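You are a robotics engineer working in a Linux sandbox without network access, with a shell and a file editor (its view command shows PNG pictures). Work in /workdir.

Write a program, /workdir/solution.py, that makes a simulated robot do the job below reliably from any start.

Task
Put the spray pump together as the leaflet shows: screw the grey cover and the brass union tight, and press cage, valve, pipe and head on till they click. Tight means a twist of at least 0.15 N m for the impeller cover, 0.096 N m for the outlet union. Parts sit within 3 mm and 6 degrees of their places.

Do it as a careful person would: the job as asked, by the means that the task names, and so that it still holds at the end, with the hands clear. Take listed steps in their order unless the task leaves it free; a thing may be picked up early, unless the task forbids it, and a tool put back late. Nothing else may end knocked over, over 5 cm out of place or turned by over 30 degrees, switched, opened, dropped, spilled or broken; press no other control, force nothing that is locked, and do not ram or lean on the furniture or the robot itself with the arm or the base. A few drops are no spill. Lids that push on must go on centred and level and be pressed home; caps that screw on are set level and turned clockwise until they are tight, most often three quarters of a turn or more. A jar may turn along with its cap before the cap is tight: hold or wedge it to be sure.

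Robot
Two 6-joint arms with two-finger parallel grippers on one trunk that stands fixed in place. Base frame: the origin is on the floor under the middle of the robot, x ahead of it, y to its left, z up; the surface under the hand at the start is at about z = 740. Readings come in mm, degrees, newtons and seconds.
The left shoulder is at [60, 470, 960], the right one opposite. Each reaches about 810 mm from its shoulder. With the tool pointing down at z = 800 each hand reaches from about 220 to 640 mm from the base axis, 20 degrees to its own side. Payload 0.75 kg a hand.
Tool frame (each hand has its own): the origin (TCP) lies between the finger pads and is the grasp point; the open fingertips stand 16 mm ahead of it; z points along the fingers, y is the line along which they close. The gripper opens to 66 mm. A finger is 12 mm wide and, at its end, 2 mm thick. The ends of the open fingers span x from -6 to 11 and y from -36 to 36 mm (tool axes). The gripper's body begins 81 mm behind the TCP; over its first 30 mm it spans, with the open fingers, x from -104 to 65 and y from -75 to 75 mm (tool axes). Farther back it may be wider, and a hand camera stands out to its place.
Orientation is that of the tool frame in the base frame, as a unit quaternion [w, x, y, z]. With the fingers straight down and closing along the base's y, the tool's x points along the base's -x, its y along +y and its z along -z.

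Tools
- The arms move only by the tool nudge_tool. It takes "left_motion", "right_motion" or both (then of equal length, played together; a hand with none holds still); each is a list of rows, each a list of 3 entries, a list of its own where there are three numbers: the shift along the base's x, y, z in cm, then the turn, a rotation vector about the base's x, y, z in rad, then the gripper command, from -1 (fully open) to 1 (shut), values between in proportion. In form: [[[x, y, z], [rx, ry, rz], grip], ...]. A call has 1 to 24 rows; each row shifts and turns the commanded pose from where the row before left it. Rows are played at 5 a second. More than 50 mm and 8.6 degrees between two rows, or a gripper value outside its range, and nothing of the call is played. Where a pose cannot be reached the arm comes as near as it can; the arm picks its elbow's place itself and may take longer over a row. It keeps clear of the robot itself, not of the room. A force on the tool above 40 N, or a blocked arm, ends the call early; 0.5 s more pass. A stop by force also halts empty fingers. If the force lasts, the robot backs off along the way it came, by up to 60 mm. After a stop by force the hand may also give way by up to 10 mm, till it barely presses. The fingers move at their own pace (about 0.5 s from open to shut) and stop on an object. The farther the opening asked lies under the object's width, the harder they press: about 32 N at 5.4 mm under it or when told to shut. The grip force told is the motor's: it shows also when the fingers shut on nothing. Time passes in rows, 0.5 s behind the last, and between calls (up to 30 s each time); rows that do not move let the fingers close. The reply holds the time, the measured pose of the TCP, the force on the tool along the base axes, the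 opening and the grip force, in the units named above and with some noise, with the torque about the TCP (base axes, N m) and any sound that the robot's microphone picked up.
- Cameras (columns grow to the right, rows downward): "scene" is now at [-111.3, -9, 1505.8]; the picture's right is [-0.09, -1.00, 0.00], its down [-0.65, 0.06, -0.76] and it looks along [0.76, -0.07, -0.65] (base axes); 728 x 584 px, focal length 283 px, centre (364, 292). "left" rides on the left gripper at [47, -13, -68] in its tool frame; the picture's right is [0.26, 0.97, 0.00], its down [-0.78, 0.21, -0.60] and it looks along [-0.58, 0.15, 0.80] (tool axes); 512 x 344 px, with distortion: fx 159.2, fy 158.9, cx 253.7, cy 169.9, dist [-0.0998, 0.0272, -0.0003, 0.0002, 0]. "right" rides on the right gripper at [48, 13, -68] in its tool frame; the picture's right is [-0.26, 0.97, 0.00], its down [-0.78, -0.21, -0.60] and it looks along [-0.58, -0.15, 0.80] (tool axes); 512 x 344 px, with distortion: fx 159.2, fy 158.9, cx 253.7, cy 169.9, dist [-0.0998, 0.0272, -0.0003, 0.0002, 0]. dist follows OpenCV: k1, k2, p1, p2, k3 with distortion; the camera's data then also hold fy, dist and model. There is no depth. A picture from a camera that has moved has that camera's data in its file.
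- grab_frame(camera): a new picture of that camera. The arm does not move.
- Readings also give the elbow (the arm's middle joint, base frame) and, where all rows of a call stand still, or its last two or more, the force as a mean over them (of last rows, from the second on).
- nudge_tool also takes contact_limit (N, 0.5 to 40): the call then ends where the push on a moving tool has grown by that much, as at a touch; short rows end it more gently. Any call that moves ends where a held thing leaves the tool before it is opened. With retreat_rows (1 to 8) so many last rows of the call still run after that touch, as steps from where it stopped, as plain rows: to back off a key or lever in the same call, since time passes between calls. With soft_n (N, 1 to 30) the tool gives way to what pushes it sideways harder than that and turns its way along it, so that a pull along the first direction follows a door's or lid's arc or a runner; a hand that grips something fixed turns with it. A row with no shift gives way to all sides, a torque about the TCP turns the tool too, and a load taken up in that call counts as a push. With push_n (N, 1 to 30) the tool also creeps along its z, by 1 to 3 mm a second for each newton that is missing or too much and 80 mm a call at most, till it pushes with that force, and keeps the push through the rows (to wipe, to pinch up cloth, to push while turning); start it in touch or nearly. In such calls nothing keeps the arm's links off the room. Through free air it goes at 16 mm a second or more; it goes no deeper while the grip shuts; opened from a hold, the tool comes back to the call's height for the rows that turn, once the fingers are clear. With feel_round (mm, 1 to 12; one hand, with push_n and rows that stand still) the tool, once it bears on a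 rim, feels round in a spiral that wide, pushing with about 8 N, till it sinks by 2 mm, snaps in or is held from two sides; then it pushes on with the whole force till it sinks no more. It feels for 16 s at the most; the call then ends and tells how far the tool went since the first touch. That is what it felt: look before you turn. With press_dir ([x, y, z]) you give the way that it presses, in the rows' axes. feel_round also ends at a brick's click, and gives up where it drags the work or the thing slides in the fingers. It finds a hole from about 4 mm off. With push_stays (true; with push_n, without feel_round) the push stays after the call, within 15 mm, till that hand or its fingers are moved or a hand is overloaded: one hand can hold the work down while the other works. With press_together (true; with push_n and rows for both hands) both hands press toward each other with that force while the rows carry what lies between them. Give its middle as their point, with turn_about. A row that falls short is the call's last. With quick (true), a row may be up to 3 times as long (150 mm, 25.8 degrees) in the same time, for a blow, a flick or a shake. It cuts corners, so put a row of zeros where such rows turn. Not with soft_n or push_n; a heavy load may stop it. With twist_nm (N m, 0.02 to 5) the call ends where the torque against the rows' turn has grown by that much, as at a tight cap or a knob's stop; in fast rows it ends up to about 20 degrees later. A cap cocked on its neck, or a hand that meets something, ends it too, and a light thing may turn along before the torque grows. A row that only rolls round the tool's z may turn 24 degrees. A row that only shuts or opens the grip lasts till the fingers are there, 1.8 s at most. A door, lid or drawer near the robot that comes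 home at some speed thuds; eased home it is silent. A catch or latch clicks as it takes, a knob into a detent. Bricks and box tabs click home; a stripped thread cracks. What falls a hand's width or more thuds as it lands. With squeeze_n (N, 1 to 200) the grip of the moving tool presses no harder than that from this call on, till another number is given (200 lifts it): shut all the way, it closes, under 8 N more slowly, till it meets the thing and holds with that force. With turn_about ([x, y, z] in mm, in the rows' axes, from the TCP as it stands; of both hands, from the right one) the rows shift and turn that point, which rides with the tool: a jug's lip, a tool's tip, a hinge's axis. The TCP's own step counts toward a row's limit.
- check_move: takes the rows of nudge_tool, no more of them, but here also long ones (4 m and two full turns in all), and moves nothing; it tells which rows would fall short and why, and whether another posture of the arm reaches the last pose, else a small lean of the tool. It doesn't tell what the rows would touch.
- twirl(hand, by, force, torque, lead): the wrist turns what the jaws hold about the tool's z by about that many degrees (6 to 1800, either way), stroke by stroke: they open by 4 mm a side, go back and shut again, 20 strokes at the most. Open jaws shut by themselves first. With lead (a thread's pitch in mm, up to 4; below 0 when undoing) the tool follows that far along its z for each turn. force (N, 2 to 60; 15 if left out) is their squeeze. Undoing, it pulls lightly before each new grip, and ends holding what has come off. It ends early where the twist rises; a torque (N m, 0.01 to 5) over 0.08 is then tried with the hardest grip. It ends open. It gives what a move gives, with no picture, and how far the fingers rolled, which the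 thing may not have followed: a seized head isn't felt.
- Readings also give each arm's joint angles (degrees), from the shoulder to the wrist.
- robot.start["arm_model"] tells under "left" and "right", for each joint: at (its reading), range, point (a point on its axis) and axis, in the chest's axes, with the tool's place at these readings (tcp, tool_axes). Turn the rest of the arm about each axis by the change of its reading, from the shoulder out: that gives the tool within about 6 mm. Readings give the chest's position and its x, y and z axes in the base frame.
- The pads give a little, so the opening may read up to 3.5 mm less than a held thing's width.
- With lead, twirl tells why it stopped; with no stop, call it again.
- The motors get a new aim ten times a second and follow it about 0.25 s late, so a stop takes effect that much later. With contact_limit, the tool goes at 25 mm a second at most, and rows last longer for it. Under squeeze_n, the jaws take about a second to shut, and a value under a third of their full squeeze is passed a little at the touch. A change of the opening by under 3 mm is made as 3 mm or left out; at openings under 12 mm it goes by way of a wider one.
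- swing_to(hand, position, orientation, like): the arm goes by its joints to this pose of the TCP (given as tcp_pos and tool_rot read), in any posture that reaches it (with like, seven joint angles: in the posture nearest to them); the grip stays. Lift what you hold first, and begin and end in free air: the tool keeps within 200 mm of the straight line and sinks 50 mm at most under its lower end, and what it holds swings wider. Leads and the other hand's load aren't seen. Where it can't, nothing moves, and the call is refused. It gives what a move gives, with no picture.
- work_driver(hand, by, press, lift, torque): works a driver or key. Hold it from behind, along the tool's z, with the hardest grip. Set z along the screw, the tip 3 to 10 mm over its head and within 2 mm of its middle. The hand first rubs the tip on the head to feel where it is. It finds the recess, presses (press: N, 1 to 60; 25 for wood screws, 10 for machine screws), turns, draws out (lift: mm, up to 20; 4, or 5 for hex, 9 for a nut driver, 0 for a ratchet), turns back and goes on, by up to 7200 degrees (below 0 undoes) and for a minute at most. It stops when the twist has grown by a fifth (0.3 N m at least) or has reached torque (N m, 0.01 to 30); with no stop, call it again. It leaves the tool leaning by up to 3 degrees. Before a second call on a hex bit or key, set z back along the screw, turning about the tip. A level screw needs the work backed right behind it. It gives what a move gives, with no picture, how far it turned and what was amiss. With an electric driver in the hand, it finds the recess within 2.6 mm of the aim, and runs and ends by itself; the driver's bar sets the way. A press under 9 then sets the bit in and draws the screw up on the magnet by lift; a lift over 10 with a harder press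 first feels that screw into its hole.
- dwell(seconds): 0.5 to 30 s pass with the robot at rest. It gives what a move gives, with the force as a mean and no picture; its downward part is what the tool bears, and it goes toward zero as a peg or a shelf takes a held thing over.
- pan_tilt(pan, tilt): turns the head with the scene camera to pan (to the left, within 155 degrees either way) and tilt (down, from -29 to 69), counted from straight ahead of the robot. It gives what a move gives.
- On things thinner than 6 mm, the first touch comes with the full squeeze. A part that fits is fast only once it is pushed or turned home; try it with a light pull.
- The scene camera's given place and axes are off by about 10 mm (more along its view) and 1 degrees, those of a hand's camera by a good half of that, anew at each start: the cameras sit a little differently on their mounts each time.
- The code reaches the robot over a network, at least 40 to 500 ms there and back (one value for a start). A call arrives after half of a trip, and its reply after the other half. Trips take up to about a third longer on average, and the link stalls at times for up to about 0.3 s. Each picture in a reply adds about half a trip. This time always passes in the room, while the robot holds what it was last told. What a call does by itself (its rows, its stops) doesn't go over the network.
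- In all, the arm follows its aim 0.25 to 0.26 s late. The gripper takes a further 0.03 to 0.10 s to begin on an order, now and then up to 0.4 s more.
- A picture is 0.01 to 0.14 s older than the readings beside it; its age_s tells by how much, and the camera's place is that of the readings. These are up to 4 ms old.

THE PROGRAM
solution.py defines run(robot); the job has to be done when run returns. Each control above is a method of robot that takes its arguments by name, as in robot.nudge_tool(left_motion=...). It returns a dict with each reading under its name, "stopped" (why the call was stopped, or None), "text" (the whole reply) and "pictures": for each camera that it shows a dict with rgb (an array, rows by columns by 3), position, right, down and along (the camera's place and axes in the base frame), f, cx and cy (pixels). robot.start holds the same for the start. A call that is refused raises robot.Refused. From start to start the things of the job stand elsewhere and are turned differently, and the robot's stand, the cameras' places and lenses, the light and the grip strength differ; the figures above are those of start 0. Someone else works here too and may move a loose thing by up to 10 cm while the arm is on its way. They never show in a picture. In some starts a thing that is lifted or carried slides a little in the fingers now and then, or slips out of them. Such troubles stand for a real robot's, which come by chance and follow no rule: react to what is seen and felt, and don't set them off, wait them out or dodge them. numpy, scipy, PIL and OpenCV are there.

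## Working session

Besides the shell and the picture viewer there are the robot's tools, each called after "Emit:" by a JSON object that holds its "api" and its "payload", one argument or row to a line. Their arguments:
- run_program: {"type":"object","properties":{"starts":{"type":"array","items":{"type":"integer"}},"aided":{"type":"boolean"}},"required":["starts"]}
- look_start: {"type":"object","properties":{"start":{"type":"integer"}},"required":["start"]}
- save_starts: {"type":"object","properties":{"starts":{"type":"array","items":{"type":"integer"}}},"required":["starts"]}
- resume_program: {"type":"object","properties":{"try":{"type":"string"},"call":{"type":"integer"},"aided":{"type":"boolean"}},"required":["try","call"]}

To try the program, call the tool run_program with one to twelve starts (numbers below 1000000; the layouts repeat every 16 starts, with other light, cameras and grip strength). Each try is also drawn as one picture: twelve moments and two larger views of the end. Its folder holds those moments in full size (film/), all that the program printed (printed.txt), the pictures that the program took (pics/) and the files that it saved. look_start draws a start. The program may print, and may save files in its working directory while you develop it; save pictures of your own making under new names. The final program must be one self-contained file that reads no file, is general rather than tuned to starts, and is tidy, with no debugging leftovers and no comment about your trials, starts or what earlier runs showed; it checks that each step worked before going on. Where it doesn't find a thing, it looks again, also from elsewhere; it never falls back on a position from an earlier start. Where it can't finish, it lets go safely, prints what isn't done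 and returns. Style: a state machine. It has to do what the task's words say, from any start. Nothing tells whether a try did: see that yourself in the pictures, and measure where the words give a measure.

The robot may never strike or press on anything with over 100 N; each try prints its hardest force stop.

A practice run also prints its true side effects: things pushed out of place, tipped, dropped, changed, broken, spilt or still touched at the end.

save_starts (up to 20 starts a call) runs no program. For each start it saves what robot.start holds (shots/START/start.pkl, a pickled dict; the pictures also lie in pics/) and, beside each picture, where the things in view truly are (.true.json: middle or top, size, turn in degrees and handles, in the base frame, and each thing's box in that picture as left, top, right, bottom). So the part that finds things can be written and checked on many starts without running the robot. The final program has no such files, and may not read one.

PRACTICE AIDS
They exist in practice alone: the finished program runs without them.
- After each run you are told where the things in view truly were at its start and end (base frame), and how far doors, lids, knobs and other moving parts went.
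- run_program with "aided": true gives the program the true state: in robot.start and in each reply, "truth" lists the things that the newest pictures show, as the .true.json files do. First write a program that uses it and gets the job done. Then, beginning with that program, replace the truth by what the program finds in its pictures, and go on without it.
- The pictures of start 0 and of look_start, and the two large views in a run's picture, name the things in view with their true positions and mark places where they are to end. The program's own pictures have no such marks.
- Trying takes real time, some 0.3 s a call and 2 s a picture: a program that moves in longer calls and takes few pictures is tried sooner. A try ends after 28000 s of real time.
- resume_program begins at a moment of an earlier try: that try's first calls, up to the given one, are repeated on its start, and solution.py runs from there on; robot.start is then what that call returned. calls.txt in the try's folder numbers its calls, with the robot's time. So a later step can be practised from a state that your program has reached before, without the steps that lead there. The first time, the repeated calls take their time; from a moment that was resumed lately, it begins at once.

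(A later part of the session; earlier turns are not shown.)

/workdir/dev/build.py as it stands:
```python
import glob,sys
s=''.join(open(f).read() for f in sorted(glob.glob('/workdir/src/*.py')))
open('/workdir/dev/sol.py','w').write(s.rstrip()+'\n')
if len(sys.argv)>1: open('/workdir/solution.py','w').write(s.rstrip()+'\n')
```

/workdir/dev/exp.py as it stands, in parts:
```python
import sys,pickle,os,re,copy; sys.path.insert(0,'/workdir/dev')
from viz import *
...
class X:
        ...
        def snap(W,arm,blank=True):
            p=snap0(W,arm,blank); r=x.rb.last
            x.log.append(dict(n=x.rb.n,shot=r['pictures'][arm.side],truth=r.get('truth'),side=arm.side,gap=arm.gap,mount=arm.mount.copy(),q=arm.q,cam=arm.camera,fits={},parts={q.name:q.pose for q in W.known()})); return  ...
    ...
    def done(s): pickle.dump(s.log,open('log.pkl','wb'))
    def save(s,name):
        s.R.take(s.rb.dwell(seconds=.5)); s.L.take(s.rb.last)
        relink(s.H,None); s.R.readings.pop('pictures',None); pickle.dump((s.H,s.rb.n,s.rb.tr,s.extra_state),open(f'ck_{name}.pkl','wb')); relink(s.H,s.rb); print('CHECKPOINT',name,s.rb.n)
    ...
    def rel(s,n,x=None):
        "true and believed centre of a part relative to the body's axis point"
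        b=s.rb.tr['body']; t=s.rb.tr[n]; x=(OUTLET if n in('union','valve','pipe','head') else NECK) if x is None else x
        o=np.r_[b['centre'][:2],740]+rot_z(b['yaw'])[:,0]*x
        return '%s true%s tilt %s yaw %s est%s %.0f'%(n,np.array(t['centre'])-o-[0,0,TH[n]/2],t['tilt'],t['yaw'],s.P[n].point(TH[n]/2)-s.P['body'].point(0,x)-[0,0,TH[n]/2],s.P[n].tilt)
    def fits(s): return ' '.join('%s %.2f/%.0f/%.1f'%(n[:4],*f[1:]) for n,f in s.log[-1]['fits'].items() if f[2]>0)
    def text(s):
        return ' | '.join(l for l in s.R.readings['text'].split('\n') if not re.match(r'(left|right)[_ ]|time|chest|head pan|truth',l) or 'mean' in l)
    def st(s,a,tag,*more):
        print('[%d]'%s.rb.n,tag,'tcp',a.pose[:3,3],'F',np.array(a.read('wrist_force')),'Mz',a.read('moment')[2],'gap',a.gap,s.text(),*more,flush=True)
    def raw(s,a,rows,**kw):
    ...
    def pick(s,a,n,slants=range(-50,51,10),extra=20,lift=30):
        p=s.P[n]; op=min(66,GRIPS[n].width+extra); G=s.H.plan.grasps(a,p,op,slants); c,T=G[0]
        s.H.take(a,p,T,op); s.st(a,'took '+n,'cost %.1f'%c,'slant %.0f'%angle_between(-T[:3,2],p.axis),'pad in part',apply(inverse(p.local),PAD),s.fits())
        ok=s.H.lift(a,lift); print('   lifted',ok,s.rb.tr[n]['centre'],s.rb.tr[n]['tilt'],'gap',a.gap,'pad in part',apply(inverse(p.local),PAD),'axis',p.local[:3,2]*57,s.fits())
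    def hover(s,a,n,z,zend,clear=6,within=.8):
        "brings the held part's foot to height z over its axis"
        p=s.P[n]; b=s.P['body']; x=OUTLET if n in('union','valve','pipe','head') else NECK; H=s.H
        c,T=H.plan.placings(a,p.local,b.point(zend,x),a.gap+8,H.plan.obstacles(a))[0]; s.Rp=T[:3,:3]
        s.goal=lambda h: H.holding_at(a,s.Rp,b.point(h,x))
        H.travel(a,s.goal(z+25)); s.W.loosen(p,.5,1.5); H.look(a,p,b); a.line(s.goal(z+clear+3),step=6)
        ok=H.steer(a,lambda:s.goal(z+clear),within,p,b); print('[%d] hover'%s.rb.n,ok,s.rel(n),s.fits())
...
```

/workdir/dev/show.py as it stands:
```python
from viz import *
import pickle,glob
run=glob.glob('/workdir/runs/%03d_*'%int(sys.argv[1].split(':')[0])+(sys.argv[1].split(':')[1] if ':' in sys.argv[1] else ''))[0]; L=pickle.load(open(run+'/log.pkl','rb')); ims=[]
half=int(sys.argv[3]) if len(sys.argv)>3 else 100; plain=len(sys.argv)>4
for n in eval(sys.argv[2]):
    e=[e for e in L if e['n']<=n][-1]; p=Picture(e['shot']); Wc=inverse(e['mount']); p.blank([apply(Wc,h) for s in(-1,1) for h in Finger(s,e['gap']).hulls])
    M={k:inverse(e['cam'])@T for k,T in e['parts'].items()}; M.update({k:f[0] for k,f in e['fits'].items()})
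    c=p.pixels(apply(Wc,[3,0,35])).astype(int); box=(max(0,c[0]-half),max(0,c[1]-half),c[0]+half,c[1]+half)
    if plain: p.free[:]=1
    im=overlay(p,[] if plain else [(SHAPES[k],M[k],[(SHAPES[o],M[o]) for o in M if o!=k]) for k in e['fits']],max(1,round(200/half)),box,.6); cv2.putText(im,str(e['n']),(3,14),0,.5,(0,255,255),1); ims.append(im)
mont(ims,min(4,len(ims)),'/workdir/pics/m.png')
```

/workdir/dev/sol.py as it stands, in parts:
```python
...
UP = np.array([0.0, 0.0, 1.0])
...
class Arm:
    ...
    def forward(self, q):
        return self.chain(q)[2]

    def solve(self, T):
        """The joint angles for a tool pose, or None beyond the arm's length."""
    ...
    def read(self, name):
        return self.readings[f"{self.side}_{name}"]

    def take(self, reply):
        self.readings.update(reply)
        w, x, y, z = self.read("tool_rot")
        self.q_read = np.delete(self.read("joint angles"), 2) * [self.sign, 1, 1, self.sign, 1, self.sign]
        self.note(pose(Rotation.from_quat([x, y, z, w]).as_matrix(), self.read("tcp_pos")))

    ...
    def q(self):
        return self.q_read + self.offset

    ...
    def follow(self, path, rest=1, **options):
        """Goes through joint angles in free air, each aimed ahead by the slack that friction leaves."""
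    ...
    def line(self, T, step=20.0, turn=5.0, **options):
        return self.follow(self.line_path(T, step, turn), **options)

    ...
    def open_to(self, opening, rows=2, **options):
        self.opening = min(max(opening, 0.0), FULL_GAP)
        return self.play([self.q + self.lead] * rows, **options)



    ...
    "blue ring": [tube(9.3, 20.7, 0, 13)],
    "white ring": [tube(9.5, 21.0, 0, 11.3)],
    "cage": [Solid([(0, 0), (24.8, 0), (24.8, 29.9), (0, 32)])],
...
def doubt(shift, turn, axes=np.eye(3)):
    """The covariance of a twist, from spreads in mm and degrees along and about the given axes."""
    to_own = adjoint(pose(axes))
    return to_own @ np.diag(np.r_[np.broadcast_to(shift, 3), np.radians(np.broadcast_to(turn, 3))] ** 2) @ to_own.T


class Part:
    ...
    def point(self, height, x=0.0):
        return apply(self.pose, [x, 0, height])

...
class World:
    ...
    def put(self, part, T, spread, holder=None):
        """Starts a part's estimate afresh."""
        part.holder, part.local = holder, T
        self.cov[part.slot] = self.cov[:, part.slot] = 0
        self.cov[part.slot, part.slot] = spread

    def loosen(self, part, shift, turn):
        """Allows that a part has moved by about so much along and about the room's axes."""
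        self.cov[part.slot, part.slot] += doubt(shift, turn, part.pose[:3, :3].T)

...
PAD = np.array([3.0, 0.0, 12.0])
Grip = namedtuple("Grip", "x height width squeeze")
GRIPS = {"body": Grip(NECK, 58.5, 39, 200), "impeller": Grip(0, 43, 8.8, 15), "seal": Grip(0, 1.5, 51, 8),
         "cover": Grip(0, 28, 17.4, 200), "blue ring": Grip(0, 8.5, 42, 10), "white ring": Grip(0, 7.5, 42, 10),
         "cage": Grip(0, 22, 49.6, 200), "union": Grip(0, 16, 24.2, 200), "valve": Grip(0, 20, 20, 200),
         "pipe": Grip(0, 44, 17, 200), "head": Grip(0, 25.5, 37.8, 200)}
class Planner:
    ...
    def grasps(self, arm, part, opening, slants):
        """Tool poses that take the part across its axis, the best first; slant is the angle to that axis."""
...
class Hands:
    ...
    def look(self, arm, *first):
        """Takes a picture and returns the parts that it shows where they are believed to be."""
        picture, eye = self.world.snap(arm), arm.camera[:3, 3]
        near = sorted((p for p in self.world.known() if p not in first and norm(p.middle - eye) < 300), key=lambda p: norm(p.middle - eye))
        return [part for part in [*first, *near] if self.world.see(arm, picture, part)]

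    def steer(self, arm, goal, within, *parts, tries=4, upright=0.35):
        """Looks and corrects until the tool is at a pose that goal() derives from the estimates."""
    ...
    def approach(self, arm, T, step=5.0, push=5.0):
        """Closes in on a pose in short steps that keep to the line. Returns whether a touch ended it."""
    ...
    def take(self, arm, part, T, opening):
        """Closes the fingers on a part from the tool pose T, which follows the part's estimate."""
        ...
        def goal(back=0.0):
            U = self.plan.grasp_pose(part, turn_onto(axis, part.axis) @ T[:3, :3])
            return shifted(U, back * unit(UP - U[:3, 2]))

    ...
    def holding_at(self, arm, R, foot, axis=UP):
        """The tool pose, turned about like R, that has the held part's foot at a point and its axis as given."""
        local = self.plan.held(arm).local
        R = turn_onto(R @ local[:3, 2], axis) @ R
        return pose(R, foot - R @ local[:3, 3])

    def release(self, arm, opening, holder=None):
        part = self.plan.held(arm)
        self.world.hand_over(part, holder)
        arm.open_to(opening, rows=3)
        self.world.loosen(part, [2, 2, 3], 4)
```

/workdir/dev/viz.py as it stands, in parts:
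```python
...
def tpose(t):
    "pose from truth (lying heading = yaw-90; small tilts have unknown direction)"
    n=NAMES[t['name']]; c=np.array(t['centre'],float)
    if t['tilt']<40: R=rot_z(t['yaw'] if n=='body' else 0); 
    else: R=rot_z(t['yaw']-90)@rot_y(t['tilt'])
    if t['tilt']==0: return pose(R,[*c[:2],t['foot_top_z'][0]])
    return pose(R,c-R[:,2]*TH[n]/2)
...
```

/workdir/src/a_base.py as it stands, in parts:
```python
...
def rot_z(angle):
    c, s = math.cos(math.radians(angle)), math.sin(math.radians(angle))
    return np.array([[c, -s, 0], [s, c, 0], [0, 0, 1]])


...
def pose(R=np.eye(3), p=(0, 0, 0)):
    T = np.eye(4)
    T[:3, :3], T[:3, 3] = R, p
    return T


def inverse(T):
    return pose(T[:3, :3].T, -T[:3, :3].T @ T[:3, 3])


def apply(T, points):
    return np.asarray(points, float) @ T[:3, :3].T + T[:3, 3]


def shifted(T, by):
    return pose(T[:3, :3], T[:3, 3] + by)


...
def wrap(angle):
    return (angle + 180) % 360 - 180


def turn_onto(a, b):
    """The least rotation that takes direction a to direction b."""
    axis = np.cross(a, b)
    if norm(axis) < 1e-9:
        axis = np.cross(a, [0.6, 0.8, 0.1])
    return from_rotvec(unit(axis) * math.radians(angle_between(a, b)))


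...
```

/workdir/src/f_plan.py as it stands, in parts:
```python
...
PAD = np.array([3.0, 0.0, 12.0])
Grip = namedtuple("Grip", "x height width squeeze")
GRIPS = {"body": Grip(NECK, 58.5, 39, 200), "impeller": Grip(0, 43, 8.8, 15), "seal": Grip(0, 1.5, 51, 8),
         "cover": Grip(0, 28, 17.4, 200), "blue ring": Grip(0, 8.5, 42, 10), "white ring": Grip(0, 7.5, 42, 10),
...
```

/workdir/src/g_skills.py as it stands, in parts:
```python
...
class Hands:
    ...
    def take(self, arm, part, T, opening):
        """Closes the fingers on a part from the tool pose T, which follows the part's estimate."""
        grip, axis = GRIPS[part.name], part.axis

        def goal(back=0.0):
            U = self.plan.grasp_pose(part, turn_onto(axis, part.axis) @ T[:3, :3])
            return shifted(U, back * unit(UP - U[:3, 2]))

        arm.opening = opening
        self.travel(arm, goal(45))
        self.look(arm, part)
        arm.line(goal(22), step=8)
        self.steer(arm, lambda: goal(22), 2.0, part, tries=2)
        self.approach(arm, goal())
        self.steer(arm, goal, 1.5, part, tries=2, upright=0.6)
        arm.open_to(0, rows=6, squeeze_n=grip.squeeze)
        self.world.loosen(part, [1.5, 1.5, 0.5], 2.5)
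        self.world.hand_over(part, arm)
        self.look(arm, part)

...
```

View /workdir/pics/m.png

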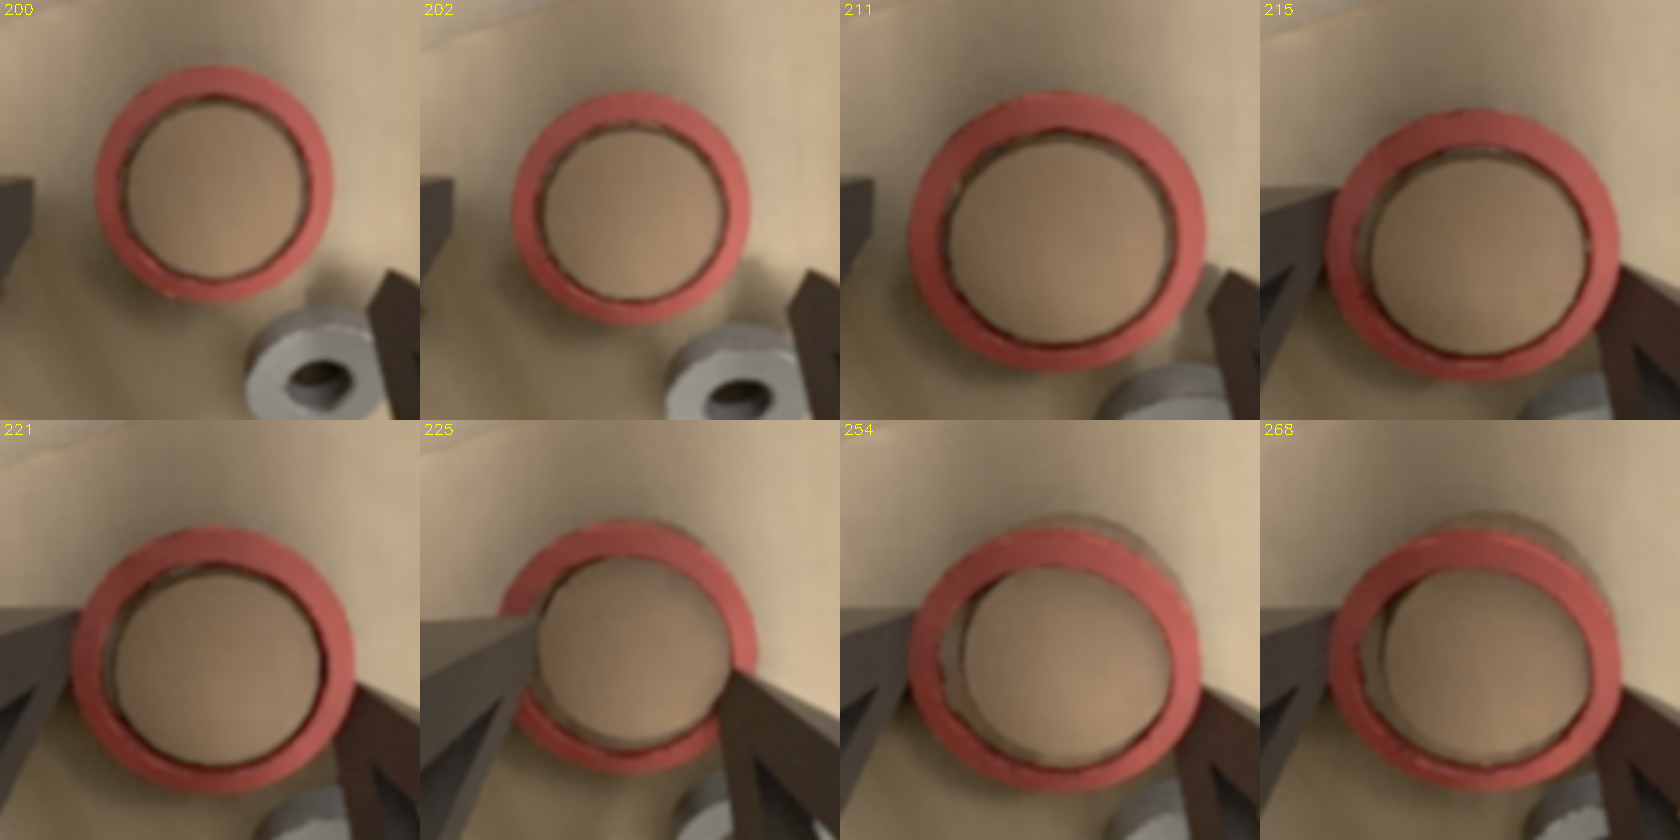

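```bash
cd /workdir; sed -i "s/if not re.match(r'(left|right)\[_ \]|time|chest|head pan|truth',l) or 'mean' in l)/if not re.match(r'(left|right)[_ ]|time|chest|head pan|truth',l))/" dev/exp.py
cat > solution.py <<'E'
import sys; sys.path.insert(0,'/workdir/dev')
from exp import *
def run(robot):
    x=X(robot,'/workdir/runs/025_start3/ck_imp.pkl'); R,L,H,P=x.R,x.L,x.H,x.P; p=P['seal']
    try:
        for sq,h,roll,step in ((200,4.5,0,7),(15,4.5,0,7),(15,4.5,25,4),(8,4.5,25,4),(200,1.5,25,4),(15,1.5,25,4),(200,1.5,0,10)):
            GRIPS['seal']=Grip(0,h,51,sq)
            c,T=H.plan.grasps(L,p,66,[0])[0]; p0=p.pose; H.take(L,p,T,66); z=L.pose; t0=x.rb.tr['seal']; b0=x.rb.tr['white ring']['centre']
            print(x.rb.n,(sq,h,roll,step),'tilt0',t0['tilt'],'gap',L.gap,L.read('grip_force'),apply(inverse(p.local),PAD),end=' -> ')
            L.line(shifted(z,[0,0,16])@pose(rot_z(roll)),step=step,turn=8); H.look(L,p); t=x.rb.tr['seal']
            print(L.pose[:3,3]-z[:3,3],L.gap,np.array(t['centre'])-t0['centre'],t['tilt'],'ring',np.array(x.rb.tr['white ring']['centre'])-b0)
            if t['centre'][2]>768:
                U=lambda h:H.holding_at(L,L.pose[:3,:3],p0[:3,3]+[0,0,h]); H.steer(L,lambda:U(7),.7,p); H.approach(L,U(0.5),step=3)
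            H.release(L,66); L.line(shifted(z,[0,0,30])); x.W.put(p,p0,doubt([3,3,.5],.3)); H.look(L,p)
    finally: x.done()
E
```

```text
(no output)
```

Emit:
{"api": "resume_program", "payload": {
  "try": "025_start3",
  "call": 196,
  "aided": true
}}

```text
start 3: the program ran to its end; ended at 457 s after 216 calls; force stops 0; side effects: none; picture: runs/028_start3/film.png
truly, at the start (base frame, mm): pump body middle [593.0, -45.0, 771.0], turned 16.0 degrees; impeller middle [481.0, 110.0, 774.0], turned -2.0 degrees; seal ring middle [517.0, 186.0, 763.0], turned -90.0 degrees; coarse filter ring middle [592.0, 68.0, 756.0], turned -97.0 degrees; fine filter ring middle [579.0, 202.0, 755.0], turned 101.0 degrees; impeller cover middle [517.0, 269.0, 769.0], turned -90.0 degrees; filter cage middle [596.0, 285.0, 765.0], turned -59.0 degrees; outlet union middle [547.0, -190.0, 762.0], turned 162.0 degrees; check valve middle [498.0, -337.0, 753.0], turned 158.0 degrees; riser pipe middle [597.0, -211.0, 783.0], turned -90.0 degrees; spray head middle [557.0, -314.0, 764.0], turned 59.0 degrees; folded yellow t-shirt middle [570.0, 776.0, 750.0], turned -91.0 degrees; riser board middle [559.0, -249.0, 750.0], turned -90.0 degrees
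truly, at the end (base frame, mm): pump body middle [286.0, 0.0, 771.0], turned -90.0 degrees; impeller middle [285.0, 22.0, 781.0], turned -15.0 degrees; seal ring middle [525.0, 198.0, 760.0], turned -135.0 degrees; coarse filter ring middle [548.0, 59.0, 756.0], turned -113.0 degrees; fine filter ring middle [569.0, 192.0, 755.0], turned 86.0 degrees; impeller cover middle [529.0, 272.0, 769.0], turned -105.0 degrees; filter cage middle [609.0, 264.0, 765.0], turned -73.0 degrees; outlet union middle [547.0, -190.0, 762.0], turned 162.0 degrees; check valve middle [498.0, -337.0, 753.0], turned 158.0 degrees; riser pipe middle [597.0, -211.0, 783.0], turned -90.0 degrees; spray head middle [557.0, -314.0, 764.0], turned 59.0 degrees; filter board middle [546.0, 181.0, 752.0], turned -105.0 degrees; riser board middle [559.0, -249.0, 750.0], turned -90.0 degrees; pump leaflet middle [816.0, 47.0, 873.0], turned -96.0 degrees
212 (200, 4.5, 0, 7) tilt0 0 gap 49.6 32.8 [-0.3  0.2  3.7] -> [ 0.8 -0.5 14.6] 0.0 [ 1. -1.  0.] 0 ring [0. 0. 0.]
243 (15, 4.5, 0, 7) tilt0 0 gap 50.2 12.1 [-0.4  0.3  1.9] -> [ 1.1 -0.4 17.3] 30.9 [0. 0. 0.] 0 ring [0. 0. 0.]
266 (15, 4.5, 25, 4) tilt0 0 gap 50.0 12.6 [0.1 0.  4.3] -> [-0.2 -1.3 12.6] 16.2 [0. 0. 0.] 0 ring [0. 0. 0.]
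288 (8, 4.5, 25, 4) tilt0 0 gap 50.3 6.8 [ 0.3 -0.2  2.6] -> [-0.6 -2.1 17.5] 30.6 [-2.  1.  0.] 3 ring [-1.  0.  0.]
314 (200, 1.5, 25, 4) tilt0 3 gap 49.6 32.4 [ 0.5 -0.2  0.3] -> [-2.1 -0.3 11. ] 4.6 [14. 12.  0.] 24 ring [0. 0. 0.]
336 (15, 1.5, 25, 4) tilt0 23 gap 45.1 13.0 [0.2 0.3 1. ] -> [-5.8  1.3  8.7] 44.4 [-5.  1.  7.] 25 ring [ -7. -12.   4.]
358 (200, 1.5, 0, 10) tilt0 22 gap 44.0 32.6 [-0.2 -0.4  1. ] -> [-1.2  0.2 10.3] 44.0 [-1.  0. 10.] 25 ring [-2.  1.  7.]
```

```bash
cd /workdir; cat > solution.py <<'E'
import sys; sys.path.insert(0,'/workdir/dev')
from exp import *
def run(robot):
    x=X(robot,'/workdir/runs/025_start3/ck_imp.pkl'); R,L,H,P=x.R,x.L,x.H,x.P; p=P['seal']
    try:
        for sq,h in ((200,-4),(4,-4)):
            GRIPS['seal']=Grip(0,h,51,sq)
            c,T=H.plan.grasps(L,p,66,[0])[0]; p0=p.pose; H.take(L,p,T,66); x.st(L,'took',L.read('grip_force'),apply(inverse(p.local),PAD))
            z=L.pose
            for k in range(1,9):
                st=L.follow([L.solve(shifted(z,[0,0,k*2]))]); x.W.snap(L); t=x.rb.tr['seal']; print('  ',x.rb.n,L.pose[:3,3]-z[:3,3],L.gap,L.read('grip_force'),np.array(L.read('wrist_force')),t['centre'],t['tilt'],t['foot_top_z'],x.rb.tr['white ring']['centre'],x.text())
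            if t['centre'][2]>768: break
            H.release(L,66); x.W.put(p,p0,doubt([2,2,.5],.3))
    finally: x.done()
E
```

```text
(no output)
```

Emit:
{"api": "resume_program", "payload": {
  "try": "025_start3",
  "call": 196,
  "aided": true
}}

```text
start 3: the program ran to its end; ended at 286 s after 62 calls; force stops 0; side effects: pu board l is still touched; picture: runs/029_start3/film.png
truly, at the start (base frame, mm): pump body middle [593.0, -45.0, 771.0], turned 16.0 degrees; impeller middle [481.0, 110.0, 774.0], turned -2.0 degrees; seal ring middle [517.0, 186.0, 763.0], turned -90.0 degrees; coarse filter ring middle [592.0, 68.0, 756.0], turned -97.0 degrees; fine filter ring middle [579.0, 202.0, 755.0], turned 101.0 degrees; impeller cover middle [517.0, 269.0, 769.0], turned -90.0 degrees; filter cage middle [596.0, 285.0, 765.0], turned -59.0 degrees; outlet union middle [547.0, -190.0, 762.0], turned 162.0 degrees; check valve middle [498.0, -337.0, 753.0], turned 158.0 degrees; riser pipe middle [597.0, -211.0, 783.0], turned -90.0 degrees; spray head middle [557.0, -314.0, 764.0], turned 59.0 degrees; folded yellow t-shirt middle [570.0, 776.0, 750.0], turned -91.0 degrees; riser board middle [559.0, -249.0, 750.0], turned -90.0 degrees
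truly, at the end (base frame, mm): pump body middle [286.0, 0.0, 771.0], turned -90.0 degrees; impeller middle [285.0, 22.0, 781.0], turned -15.0 degrees; seal ring middle [533.0, 179.0, 770.0], turned -113.0 degrees; coarse filter ring middle [594.0, 72.0, 760.0], turned -96.0 degrees; fine filter ring middle [578.0, 205.0, 760.0], turned 102.0 degrees; impeller cover middle [515.0, 270.0, 780.0], turned -89.0 degrees; filter cage middle [593.0, 289.0, 769.0], turned -57.0 degrees; outlet union middle [547.0, -190.0, 762.0], turned 162.0 degrees; check valve middle [498.0, -337.0, 753.0], turned 158.0 degrees; riser pipe middle [597.0, -211.0, 783.0], turned -90.0 degrees; spray head middle [557.0, -314.0, 764.0], turned 59.0 degrees; filter board middle [558.0, 188.0, 759.0], turned -88.0 degrees; riser board middle [559.0, -249.0, 750.0], turned -90.0 degrees; pump leaflet middle [816.0, 47.0, 873.0], turned -96.0 degrees
[210] took tcp [522.1 184.6 769.1] F [-2.7  0.6  3.2] Mz -0.02 gap 49.5  32.7 [-1.1  0.6 -4.4]
   212 [ 0.8 -0.7  1.5] 45.1 32.6 [ 6.7 -4.6 -0.2] [519.0, 186.0, 765.0] 3 [762.0, 768.0] [580.0, 202.0, 755.0] 
   214 [-0.7 -0.1  2.6] 45.2 32.9 [ 1.6 -1.  -3.7] [516.0, 187.0, 764.0] 4 [760.0, 768.0] [579.0, 205.0, 755.0] 
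   216 [-1.3  0.1  4.8] 46.2 33.7 [-1.8  0.4 -2.2] [521.0, 184.0, 765.0] 9 [758.0, 773.0] [579.0, 204.0, 755.0] 
   218 [-1.1  0.5  6.2] 48.6 32.6 [ 5.  -2.5 -2.9] [522.0, 184.0, 765.0] 9 [758.0, 772.0] [579.0, 204.0, 755.0] 
   220 [-1.6  0.6  7.1] 44.4 22.5 [ 5.  -3.7 -1.1] [522.0, 184.0, 765.0] 9 [758.0, 772.0] [579.0, 204.0, 755.0] 
   222 [-0.9  1.4 10.4] 44.2 33.2 [ 0.9 -0.9 -1.9] [527.0, 182.0, 765.0] 11 [757.0, 773.0] [579.0, 205.0, 755.0] 
   224 [-1.   1.5 11.4] 40.0 32.4 [-1.6 -0.3 -2.1] [527.0, 182.0, 765.0] 12 [756.0, 773.0] [579.0, 205.0, 755.0] 
   226 [ 0.   1.1 13.6] 20.7 33.9 [ 0.6 -0.4 -2.7] [530.0, 180.0, 767.0] 10 [760.0, 775.0] [579.0, 205.0, 755.0] 
[242] took tcp [521.6 183.5 767.8] F [-4.3  3.   1.6] Mz 0.0 gap 46.4  3.4 [-0.7  0.  -5.5]
   244 [ 0.9 -0.3  2.2] 46.2 3.7 [ 2.8 -2.  -2.8] [532.0, 181.0, 764.0] 26 [748.0, 780.0] [580.0, 206.0, 755.0] 
   246 [0.7 0.2 3.7] 45.9 1.9 [ 2.  -1.2 -2.9] [531.0, 181.0, 765.0] 26 [749.0, 781.0] [580.0, 206.0, 755.0] 
   248 [0.9 0.5 4.4] 45.4 3.1 [ 4.1 -3.1 -5.3] [535.0, 180.0, 760.0] 22 [748.0, 772.0] [580.0, 206.0, 755.0] 
   250 [-0.9  2.5  4.5] 45.4 2.4 [ 0.  -0.4 -3.9] [533.0, 182.0, 760.0] 22 [748.0, 773.0] [578.0, 208.0, 755.0] 
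   252 [-1.2  2.1  5.6] 45.4 3.2 [ 1.2 -0.1 -5.2] [533.0, 181.0, 761.0] 23 [749.0, 773.0] [578.0, 207.0, 756.0] 
   254 [-0.   1.3 10.2] 45.6 3.2 [ 1.4 -0.8 -4.5] [534.0, 180.0, 765.0] 24 [752.0, 777.0] [579.0, 206.0, 758.0] 
   256 [ 0.3  0.4 11.8] 45.6 3.0 [ 1.2  0.  -4.3] [534.0, 179.0, 766.0] 25 [753.0, 778.0] [579.0, 206.0, 758.0] 
   258 [-0.3 -0.5 16.5] 45.6 3.5 [ 8.1 -3.9 -3.6] [533.0, 179.0, 770.0] 27 [757.0, 782.0] [578.0, 205.0, 760.0]
```

```bash
cd /workdir; python3 dev/show.py 29 "[208,210,212,214,218,220,224,226]" 70 plain
```

```text
(no output)
```

View /workdir/pics/m.png

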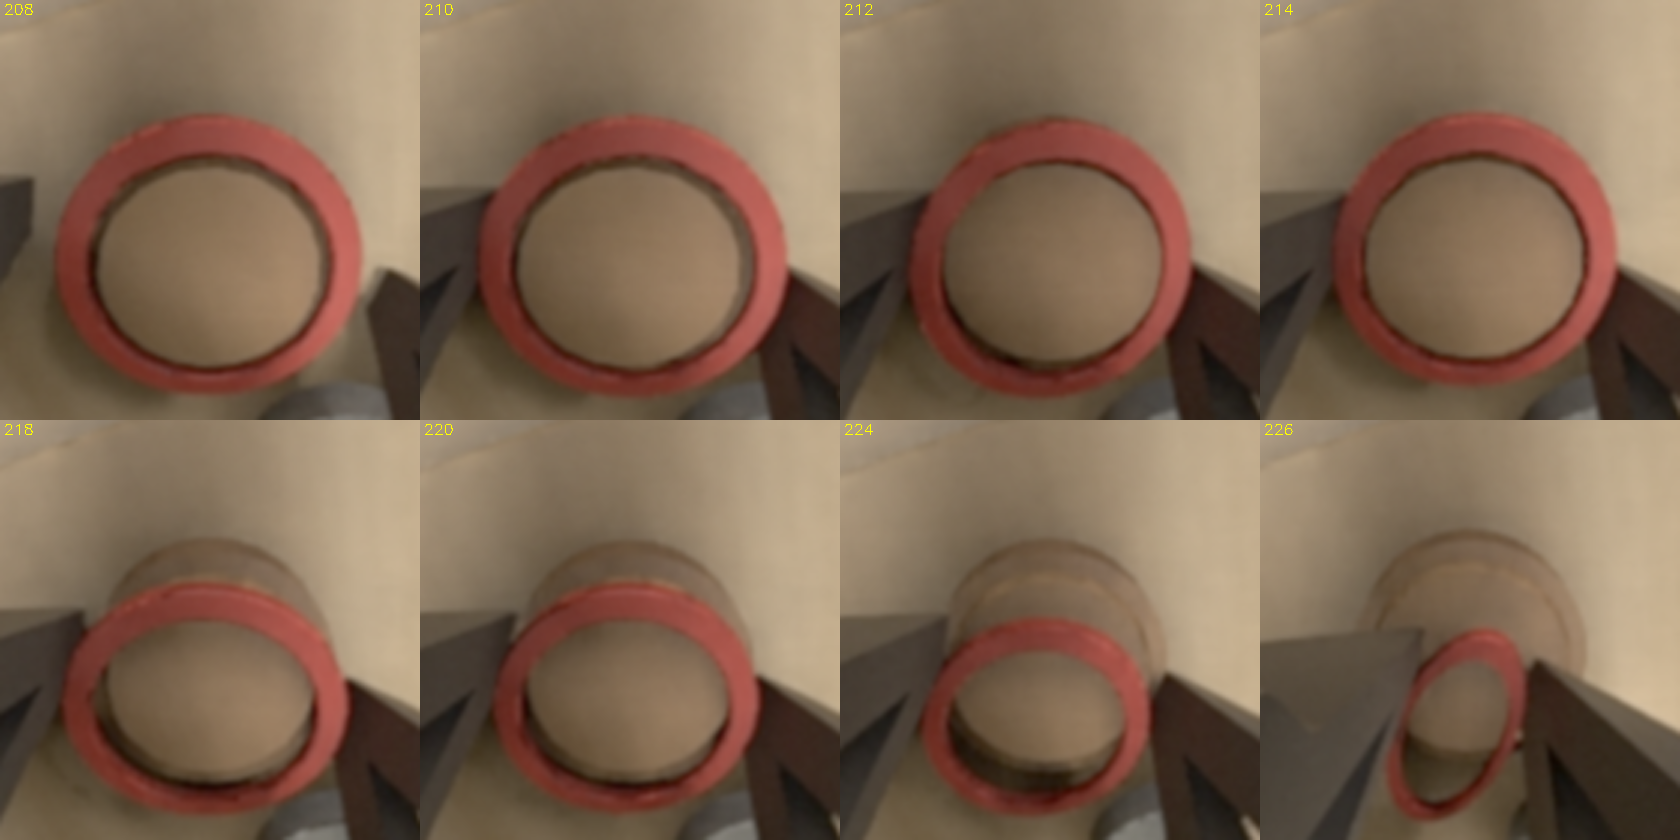

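```bash
cd /workdir
python3 - <<'E'
p='/workdir/src/g_skills.py'; s=open(p).read()
s=s.replace("arm.open_to(0, rows=6, squeeze_n=grip.squeeze)","arm.open_to(grip.shut, rows=4, squeeze_n=grip.squeeze)"); open(p,'w').write(s)
p='/workdir/src/f_plan.py'; s=open(p).read()
s=s.replace('"x height width squeeze")','"x height width squeeze shut", defaults=[0])').replace("Grip(0, 1.5, 51, 8)","Grip(0, 1.0, 51, 200, 49.5)"); open(p,'w').write(s)
E
python3 dev/build.py
cat > solution.py <<'E'
import sys; sys.path.insert(0,'/workdir/dev')
from exp import *
def run(robot):
    x=X(robot,'/workdir/runs/025_start3/ck_imp.pkl'); R,L,H,P=x.R,x.L,x.H,x.P; p=P['seal']
    try:
        for sq,h,shut,step in ((200,1,49.5,5),(200,1,48.8,5),(200,1,50,5),(1,1,0,5),(200,1,48,5)):
            GRIPS['seal']=Grip(0,h,51,sq,shut)
            c,T=H.plan.grasps(L,p,66,[0])[0]; p0=p.pose; H.take(L,p,T,66); z=L.pose; t0=x.rb.tr['seal']; b0=x.rb.tr['white ring']['centre']
            print(x.rb.n,(sq,h,shut,step),'tilt0',t0['tilt'],'gap',L.gap,L.read('grip_force'),apply(inverse(p.local),PAD),end=' -> ')
            L.line(shifted(z,[0,0,16]),step=step,turn=8); H.look(L,p); t=x.rb.tr['seal']
            print(L.pose[:3,3]-z[:3,3],L.gap,L.read('grip_force'),np.array(t['centre'])-t0['centre'],t['tilt'],'ring',np.array(x.rb.tr['white ring']['centre'])-b0,x.text(),x.fits()[:16])
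            if t['centre'][2]>768:
                U=lambda h:H.holding_at(L,L.pose[:3,:3],p0[:3,3]+[0,0,h]); H.steer(L,lambda:U(7),.7,p); H.approach(L,U(1.5),step=3)
            H.release(L,66); L.line(shifted(z,[0,0,30])); x.W.put(p,p0,doubt([3,3,.5],.3)); H.look(L,p)
    finally: x.done()
E
```

```text
(no output)
```

Emit:
{"api": "resume_program", "payload": {
  "try": "025_start3",
  "call": 196,
  "aided": true
}}

```text
start 3: the program ran to its end; ended at 399 s after 164 calls; force stops 0; side effects: none; picture: runs/030_start3/film.png
truly, at the start (base frame, mm): pump body middle [593.0, -45.0, 771.0], turned 16.0 degrees; impeller middle [481.0, 110.0, 774.0], turned -2.0 degrees; seal ring middle [517.0, 186.0, 763.0], turned -90.0 degrees; coarse filter ring middle [592.0, 68.0, 756.0], turned -97.0 degrees; fine filter ring middle [579.0, 202.0, 755.0], turned 101.0 degrees; impeller cover middle [517.0, 269.0, 769.0], turned -90.0 degrees; filter cage middle [596.0, 285.0, 765.0], turned -59.0 degrees; outlet union middle [547.0, -190.0, 762.0], turned 162.0 degrees; check valve middle [498.0, -337.0, 753.0], turned 158.0 degrees; riser pipe middle [597.0, -211.0, 783.0], turned -90.0 degrees; spray head middle [557.0, -314.0, 764.0], turned 59.0 degrees; folded yellow t-shirt middle [570.0, 776.0, 750.0], turned -91.0 degrees; riser board middle [559.0, -249.0, 750.0], turned -90.0 degrees
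truly, at the end (base frame, mm): pump body middle [286.0, 0.0, 771.0], turned -90.0 degrees; impeller middle [285.0, 22.0, 781.0], turned -15.0 degrees; seal ring middle [516.0, 188.0, 763.0], turned -89.0 degrees; coarse filter ring middle [591.0, 69.0, 756.0], turned -97.0 degrees; fine filter ring middle [578.0, 203.0, 755.0], turned 100.0 degrees; impeller cover middle [516.0, 270.0, 769.0], turned -90.0 degrees; filter cage middle [595.0, 285.0, 765.0], turned -59.0 degrees; outlet union middle [547.0, -190.0, 762.0], turned 162.0 degrees; check valve middle [498.0, -337.0, 753.0], turned 158.0 degrees; riser pipe middle [597.0, -211.0, 783.0], turned -90.0 degrees; spray head middle [557.0, -314.0, 764.0], turned 59.0 degrees; filter board middle [558.0, 187.0, 752.0], turned -90.0 degrees; riser board middle [559.0, -249.0, 750.0], turned -90.0 degrees; pump leaflet middle [816.0, 47.0, 873.0], turned -96.0 degrees
214 (200, 1, 49.5, 5) tilt0 0 gap 50.7 4.3 [ 0.   0.  -1.1] -> [-0.8  0.6  8.6] 49.5 0.7 [-1.  1.  4.] 0 ring [0. 0. 0.] stopped in row 4 (left hand): the held thing left the tool; the commanded pose is now the measured one seal 0.27/90/0.4
235 (200, 1, 48.8, 5) tilt0 0 gap 50.3 8.9 [-0.3  0.3  1.1] -> [ 0.   0.1 12.8] 47.4 0.1 [0. 1. 0.] 0 ring [0. 0. 0.] stopped in row 4 (left hand): the held thing left the tool; the commanded pose is now the measured one seal 0.17/90/0.4
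259 (200, 1, 50, 5) tilt0 0 gap 50.7 1.9 [-0.8  0.6  1.2] -> [-1.5  1.2 13.3] 50.3 1.1 [-2.  1. 12.] 1 ring [0. 0. 0.]  seal 0.73/93/1.5
328 (1, 1, 0, 5) tilt0 0 gap 50.5 4.0 [-0.7  0.4  0.1] -> [-1.2  0.9 14.2] 38.9 0.0 [-1.  0.  0.] 0 ring [0. 0. 0.] stopped in row 5 (left hand): the held thing left the tool; the commanded pose is now the measured one seal 0.14/74/0.2
355 (200, 1, 48, 5) tilt0 0 gap 50.0 9.5 [-0.1  0.   1.7] -> [-0.9  1.  10.1] 47.1 0.0 [-1.  1.  0.] 0 ring [-1.  1.  0.] stopped in row 4 (left hand): the held thing left the tool; the commanded pose is now the measured one seal 0.21/88/0.5
```

```bash
cd /workdir
sed -i 's/Grip(0, 1.0, 51, 200, 49.5)/Grip(0, 0.0, 51, 200, 50.0)/' src/f_plan.py; python3 dev/build.py
cat > solution.py <<'E'
import sys; sys.path.insert(0,'/workdir/dev')
from exp import *
def run(robot):
    x=X(robot,'/workdir/runs/025_start3/ck_imp.pkl'); R,L,H,P=x.R,x.L,x.H,x.P; p=P['seal']
    try:
        for k in range(4):
            p0=p.pose; x.pick(L,'seal',lift=20); print(x.text())
            if x.rb.tr['seal']['centre'][2]>770: break
            H.release(L,66); x.W.put(p,p0,doubt([3,3,.5],.3))
        x.hover(L,'seal',62,56,clear=5); x.save('sealhover')
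        t=H.approach(L,x.goal(56),step=3); H.look(L,P['seal'],P['body']); x.st(L,'on',t,x.rel('seal'))
        H.release(L,62,P['body']); L.line(shifted(L.pose,[0,0,40]),step=6); H.look(L,P['seal']); print(x.rel('seal'),x.fits()); x.save('seal')
        x.pick(L,'cover'); x.hover(L,'cover',66,54,clear=3); x.save('coverhover')
        t=H.approach(L,x.goal(50),step=3); H.look(L,P['cover'],P['body']); x.st(L,'on',t,x.rel('cover'),x.fits());  x.save('cover')
    finally: x.done()
E
```

```text
(no output)
```

Emit:
{"api": "resume_program", "payload": {
  "try": "025_start3",
  "call": 196,
  "aided": true
}}

```text
start 3: the program ran to its end; ended at 339 s after 103 calls; force stops 0; side effects: pu cover is still touched; picture: runs/031_start3/film.png
truly, at the start (base frame, mm): pump body middle [593.0, -45.0, 771.0], turned 16.0 degrees; impeller middle [481.0, 110.0, 774.0], turned -2.0 degrees; seal ring middle [517.0, 186.0, 763.0], turned -90.0 degrees; coarse filter ring middle [592.0, 68.0, 756.0], turned -97.0 degrees; fine filter ring middle [579.0, 202.0, 755.0], turned 101.0 degrees; impeller cover middle [517.0, 269.0, 769.0], turned -90.0 degrees; filter cage middle [596.0, 285.0, 765.0], turned -59.0 degrees; outlet union middle [547.0, -190.0, 762.0], turned 162.0 degrees; check valve middle [498.0, -337.0, 753.0], turned 158.0 degrees; riser pipe middle [597.0, -211.0, 783.0], turned -90.0 degrees; spray head middle [557.0, -314.0, 764.0], turned 59.0 degrees; folded yellow t-shirt middle [570.0, 776.0, 750.0], turned -91.0 degrees; riser board middle [559.0, -249.0, 750.0], turned -90.0 degrees
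truly, at the end (base frame, mm): pump body middle [286.0, 0.0, 771.0], turned -90.0 degrees; impeller middle [286.0, 22.0, 781.0], turned -16.0 degrees; seal ring middle [285.0, 22.0, 794.0], turned -149.0 degrees; coarse filter ring middle [591.0, 68.0, 756.0], turned -97.0 degrees; fine filter ring middle [578.0, 202.0, 755.0], turned 100.0 degrees; impeller cover middle [286.0, 22.0, 820.0], turned -120.0 degrees; filter cage middle [595.0, 285.0, 765.0], turned -59.0 degrees; outlet union middle [547.0, -190.0, 762.0], turned 162.0 degrees; check valve middle [498.0, -337.0, 753.0], turned 158.0 degrees; riser pipe middle [597.0, -211.0, 783.0], turned -90.0 degrees; spray head middle [557.0, -314.0, 764.0], turned 59.0 degrees; riser board middle [559.0, -249.0, 750.0], turned -90.0 degrees; filter board middle [558.0, 187.0, 752.0], turned -90.0 degrees
[217] took seal tcp [522.3 183.3 773.3] F [-2.8  0.6  0.7] Mz 0.01 gap 50.7  cost 0.6 slant 2 pad in part [-0.4  0.3  0.5] seal 0.85/92/0.8 cove 0.84/79/0.2 whit 0.91/46/0.2 cage 0.96/22/0.2 blue 0.95/35/0.4
   lifted True [515.0, 188.0, 776.0] 1 gap 50.3 pad in part [-0.4  0.1  2.6] axis [ -1.7  -1.9 -56.9] seal 0.69/95/3.3 cove 0.78/86/1.7 whit 0.90/46/0.9 cage 0.99/28/0.2 blue 0.92/35/1.2

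[238] hover False seal true[-2.   3.3 64.2] tilt 2 yaw -150.0 est[-2.1  2.5 64.5] 0 seal 0.78/92/0.5 body 0.64/253/0.5 impe 0.49/30/0.4
CHECKPOINT sealhover 239
[247] on tcp [287.5  21.  812.6] F [-1.6  2.   1.2] Mz 0.01 gap 50.7  False seal true[ 0.   0.3 55.2] tilt 5 yaw -149.0 est[ 0.2  1.  55.7] 0
seal true[-1.   0.3 52.2] tilt 0 yaw -149.0 est[-0.4  0.  53.9] 1 seal 0.97/72/0.9 impe 0.48/30/0.7 body 0.67/303/0.3
CHECKPOINT seal 251
[271] took cover tcp [522.9 267.3 790.3] F [ 0.3 -0.5  4.4] Mz 0.0 gap 16.8  cost 0.1 slant 1 pad in part [-0.3  0.1 28.4] cove 0.71/48/0.7 cage 0.86/20/0.2 whit 0.66/11/0.3
   lifted True [514.0, 272.0, 797.0] 1 gap 16.8 pad in part [-0.4  0.3 28.4] axis [  0.9   0.6 -57. ] cove 0.84/47/0.2 cage 1.00/21/0.8 whit 0.50/8/0.1
[292] hover False cover true[ 0.   2.3 65. ] tilt 1 yaw -120.0 est[ 0.4  2.1 65.6] 0 cove 0.72/47/0.2 body 0.75/77/0.4 seal 0.90/12/0.2
CHECKPOINT coverhover 293
[298] on tcp [289.2  20.  841. ] F [1.1 0.6 5.5] Mz 0.0 gap 16.8  True cover true[ 0.   0.3 60. ] tilt 0 yaw -120.0 est[ 0.2  0.5 60.9] 0 cove 0.56/47/0.5 body 0.84/77/1.3 seal 0.42/12/0.2
CHECKPOINT cover 299
```

```bash
cd /workdir; cat > solution.py <<'E'
import sys; sys.path.insert(0,'/workdir/dev')
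from exp import *
def run(robot):
    x=X(robot,'/workdir/runs/031_start3/ck_cover.pkl'); R,L,H,P=x.R,x.L,x.H,x.P; p=P['cover']
    try:
        print(L.q)
        for k in range(6):
            L.take(x.rb.twirl(hand='left',by=180,force=30,torque=0.22,lead=3)); x.W.snap(L); x.st(L,'twirl',L.q[5].round(),x.rel('cover')[:45],'body',x.rb.tr['body']['centre'],x.rb.tr['body']['yaw'])
    finally: x.done()
E
```

```text
(no output)
```

Emit:
{"api": "resume_program", "payload": {
  "try": "031_start3",
  "call": 299,
  "aided": true
}}

```text
start 3: the program ran to its end; ended at 486 s after 12 calls; force stops 0; side effects: none; picture: runs/032_start3/film.png
truly, at the start (base frame, mm): pump body middle [593.0, -45.0, 771.0], turned 16.0 degrees; impeller middle [481.0, 110.0, 774.0], turned -2.0 degrees; seal ring middle [517.0, 186.0, 763.0], turned -90.0 degrees; coarse filter ring middle [592.0, 68.0, 756.0], turned -97.0 degrees; fine filter ring middle [579.0, 202.0, 755.0], turned 101.0 degrees; impeller cover middle [517.0, 269.0, 769.0], turned -90.0 degrees; filter cage middle [596.0, 285.0, 765.0], turned -59.0 degrees; outlet union middle [547.0, -190.0, 762.0], turned 162.0 degrees; check valve middle [498.0, -337.0, 753.0], turned 158.0 degrees; riser pipe middle [597.0, -211.0, 783.0], turned -90.0 degrees; spray head middle [557.0, -314.0, 764.0], turned 59.0 degrees; folded yellow t-shirt middle [570.0, 776.0, 750.0], turned -91.0 degrees; riser board middle [559.0, -249.0, 750.0], turned -90.0 degrees
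truly, at the end (base frame, mm): pump body middle [324.0, 13.0, 771.0], turned 16.0 degrees; seal ring middle [303.0, 8.0, 794.0], turned -48.0 degrees; coarse filter ring middle [591.0, 68.0, 756.0], turned -97.0 degrees; fine filter ring middle [578.0, 202.0, 755.0], turned 100.0 degrees; impeller cover middle [303.0, 7.0, 815.0], turned -19.0 degrees; filter cage middle [595.0, 285.0, 765.0], turned -59.0 degrees; outlet union middle [547.0, -190.0, 762.0], turned 162.0 degrees; check valve middle [498.0, -337.0, 753.0], turned 158.0 degrees; riser pipe middle [597.0, -211.0, 783.0], turned -90.0 degrees; spray head middle [557.0, -314.0, 764.0], turned 59.0 degrees; riser board middle [559.0, -249.0, 750.0], turned -90.0 degrees; filter board middle [558.0, 187.0, 752.0], turned -90.0 degrees
[-63.3  38.6  74.2   0.5  68.7  -4.2]
[301] twirl tcp [288.1  22.8 839.2] F [ 0.4 -1.5 -0.5] Mz 0.01 gap 27.9 fingers rolled: 180.0 | strokes: 3 124.0 cover true[-0.4  0.3 59. ] tilt 0 yaw 59.0 es body [287.0, 1.0, 771.0] -91.0
[303] twirl tcp [290.1  26.3 839. ] F [-2.1  4.5  0.1] Mz 0.02 gap 27.7 fingers rolled: 180.0 | strokes: 2 124.0 cover true[ 0.5  0.4 58. ] tilt 0 yaw -120.0  body [283.0, 5.0, 771.0] -94.0
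[305] twirl tcp [291.4  29.6 836.8] F [ 1.5 -2.8  0.8] Mz -0.04 gap 46.8 fingers rolled: 180.0 | strokes: 2 124.0 cover true[ 0.6  0.6 57. ] tilt 0 yaw 61.0 es body [286.0, 8.0, 771.0] -99.0
[307] twirl tcp [294.5  26.7 837.6] F [ 2.  -3.  -0.3] Mz 0.03 gap 47.8 fingers rolled: 180.0 | strokes: 2 132.0 cover true[ 0.2 -0.4 56. ] tilt 0 yaw -119.0  body [287.0, 8.0, 771.0] -100.0
[309] twirl tcp [295.4  19.5 838.6] F [ 1.6 -0.1  0.1] Mz -0.05 gap 26.9 fingers rolled: 179.0 | strokes: 4 | stopped: the twist at the wrist rose to the torque asked for 129.0 cover true[-0.5  0.5 55. ] tilt 0 yaw 29.0 es body [312.0, 37.0, 771.0] 64.0
[311] twirl tcp [301.9  19.1 843.6] F [0.1 0.3 0.2] Mz 0.01 gap 0.0 fingers rolled: 54.0 | strokes: 3 | stopped: the grip shut on nothing 10.0 cover true[-0.1 -0.  55. ] tilt 0 yaw -19.0 e body [324.0, 13.0, 771.0] 16.0
```

```bash
cd /workdir
cat >> dev/exp.py <<'E'
    def roll(s,a,deg,step=24,rest=0,**kw):
        n=math.ceil(abs(deg)/step); z=a.forward(a.aim)[:3,2]; g=1-2*a.opening/66
        rows=[[[0,0,0],list(z*math.radians(deg/n)),g]]*n+[[[0,0,0],[0,0,0],g]]*rest
        lead=a.lead; a.take(s.rb.nudge_tool(**{a.side+'_motion':rows},**kw)); a.lead=lead*[1,1,1,1,1,0]
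    def yaws(s,n): b=s.rb.tr['body']; t=s.rb.tr[n]; return 'rel %.0f z %.0f tilt %d body %s %.0f'%(wrap(t['yaw']-b['yaw']),t['foot_top_z'][0]-740,t['tilt'],b['centre'][:2],b['yaw'])
E
cat > solution.py <<'E'
import sys; sys.path.insert(0,'/workdir/dev')
from exp import *
def run(robot):
    x=X(robot,'/workdir/runs/031_start3/ck_cover.pkl'); R,L,H,P=x.R,x.L,x.H,x.P; p=P['cover']; b=P['body']
    try:
        H.release(L,30,b)
        for k in range(3):
            x.roll(L,-160-L.q[5],rest=1); Rr=L.pose[:3,:3]; Rr=turn_onto(Rr[:,2],-UP)@Rr
            ok=H.steer(L,lambda:pose(Rr,p.point(20)+[0,0,16]),.8,p,b); L.open_to(0,rows=2,squeeze_n=200); x.st(L,'grip',ok,x.yaws('cover'))
            if k==2: break
            x.roll(L,320,16,twist_nm=.15,push_n=12); x.W.snap(L); x.st(L,'rolled',L.q[5].round(),x.yaws('cover')); L.open_to(30); x.W.loosen(b,[2,2,0],[0,0,2]); x.W.loosen(p,[0,0,2],0)
        x.save('nearly')
        for k in range(16):
            x.roll(L,12,4,rest=2,push_n=15); x.W.snap(L); x.st(L,'r',L.q[5].round(),x.yaws('cover'))
            if abs(L.read('moment')[2])>.8: break
    finally: x.done()
E
```

```text
(no output)
```

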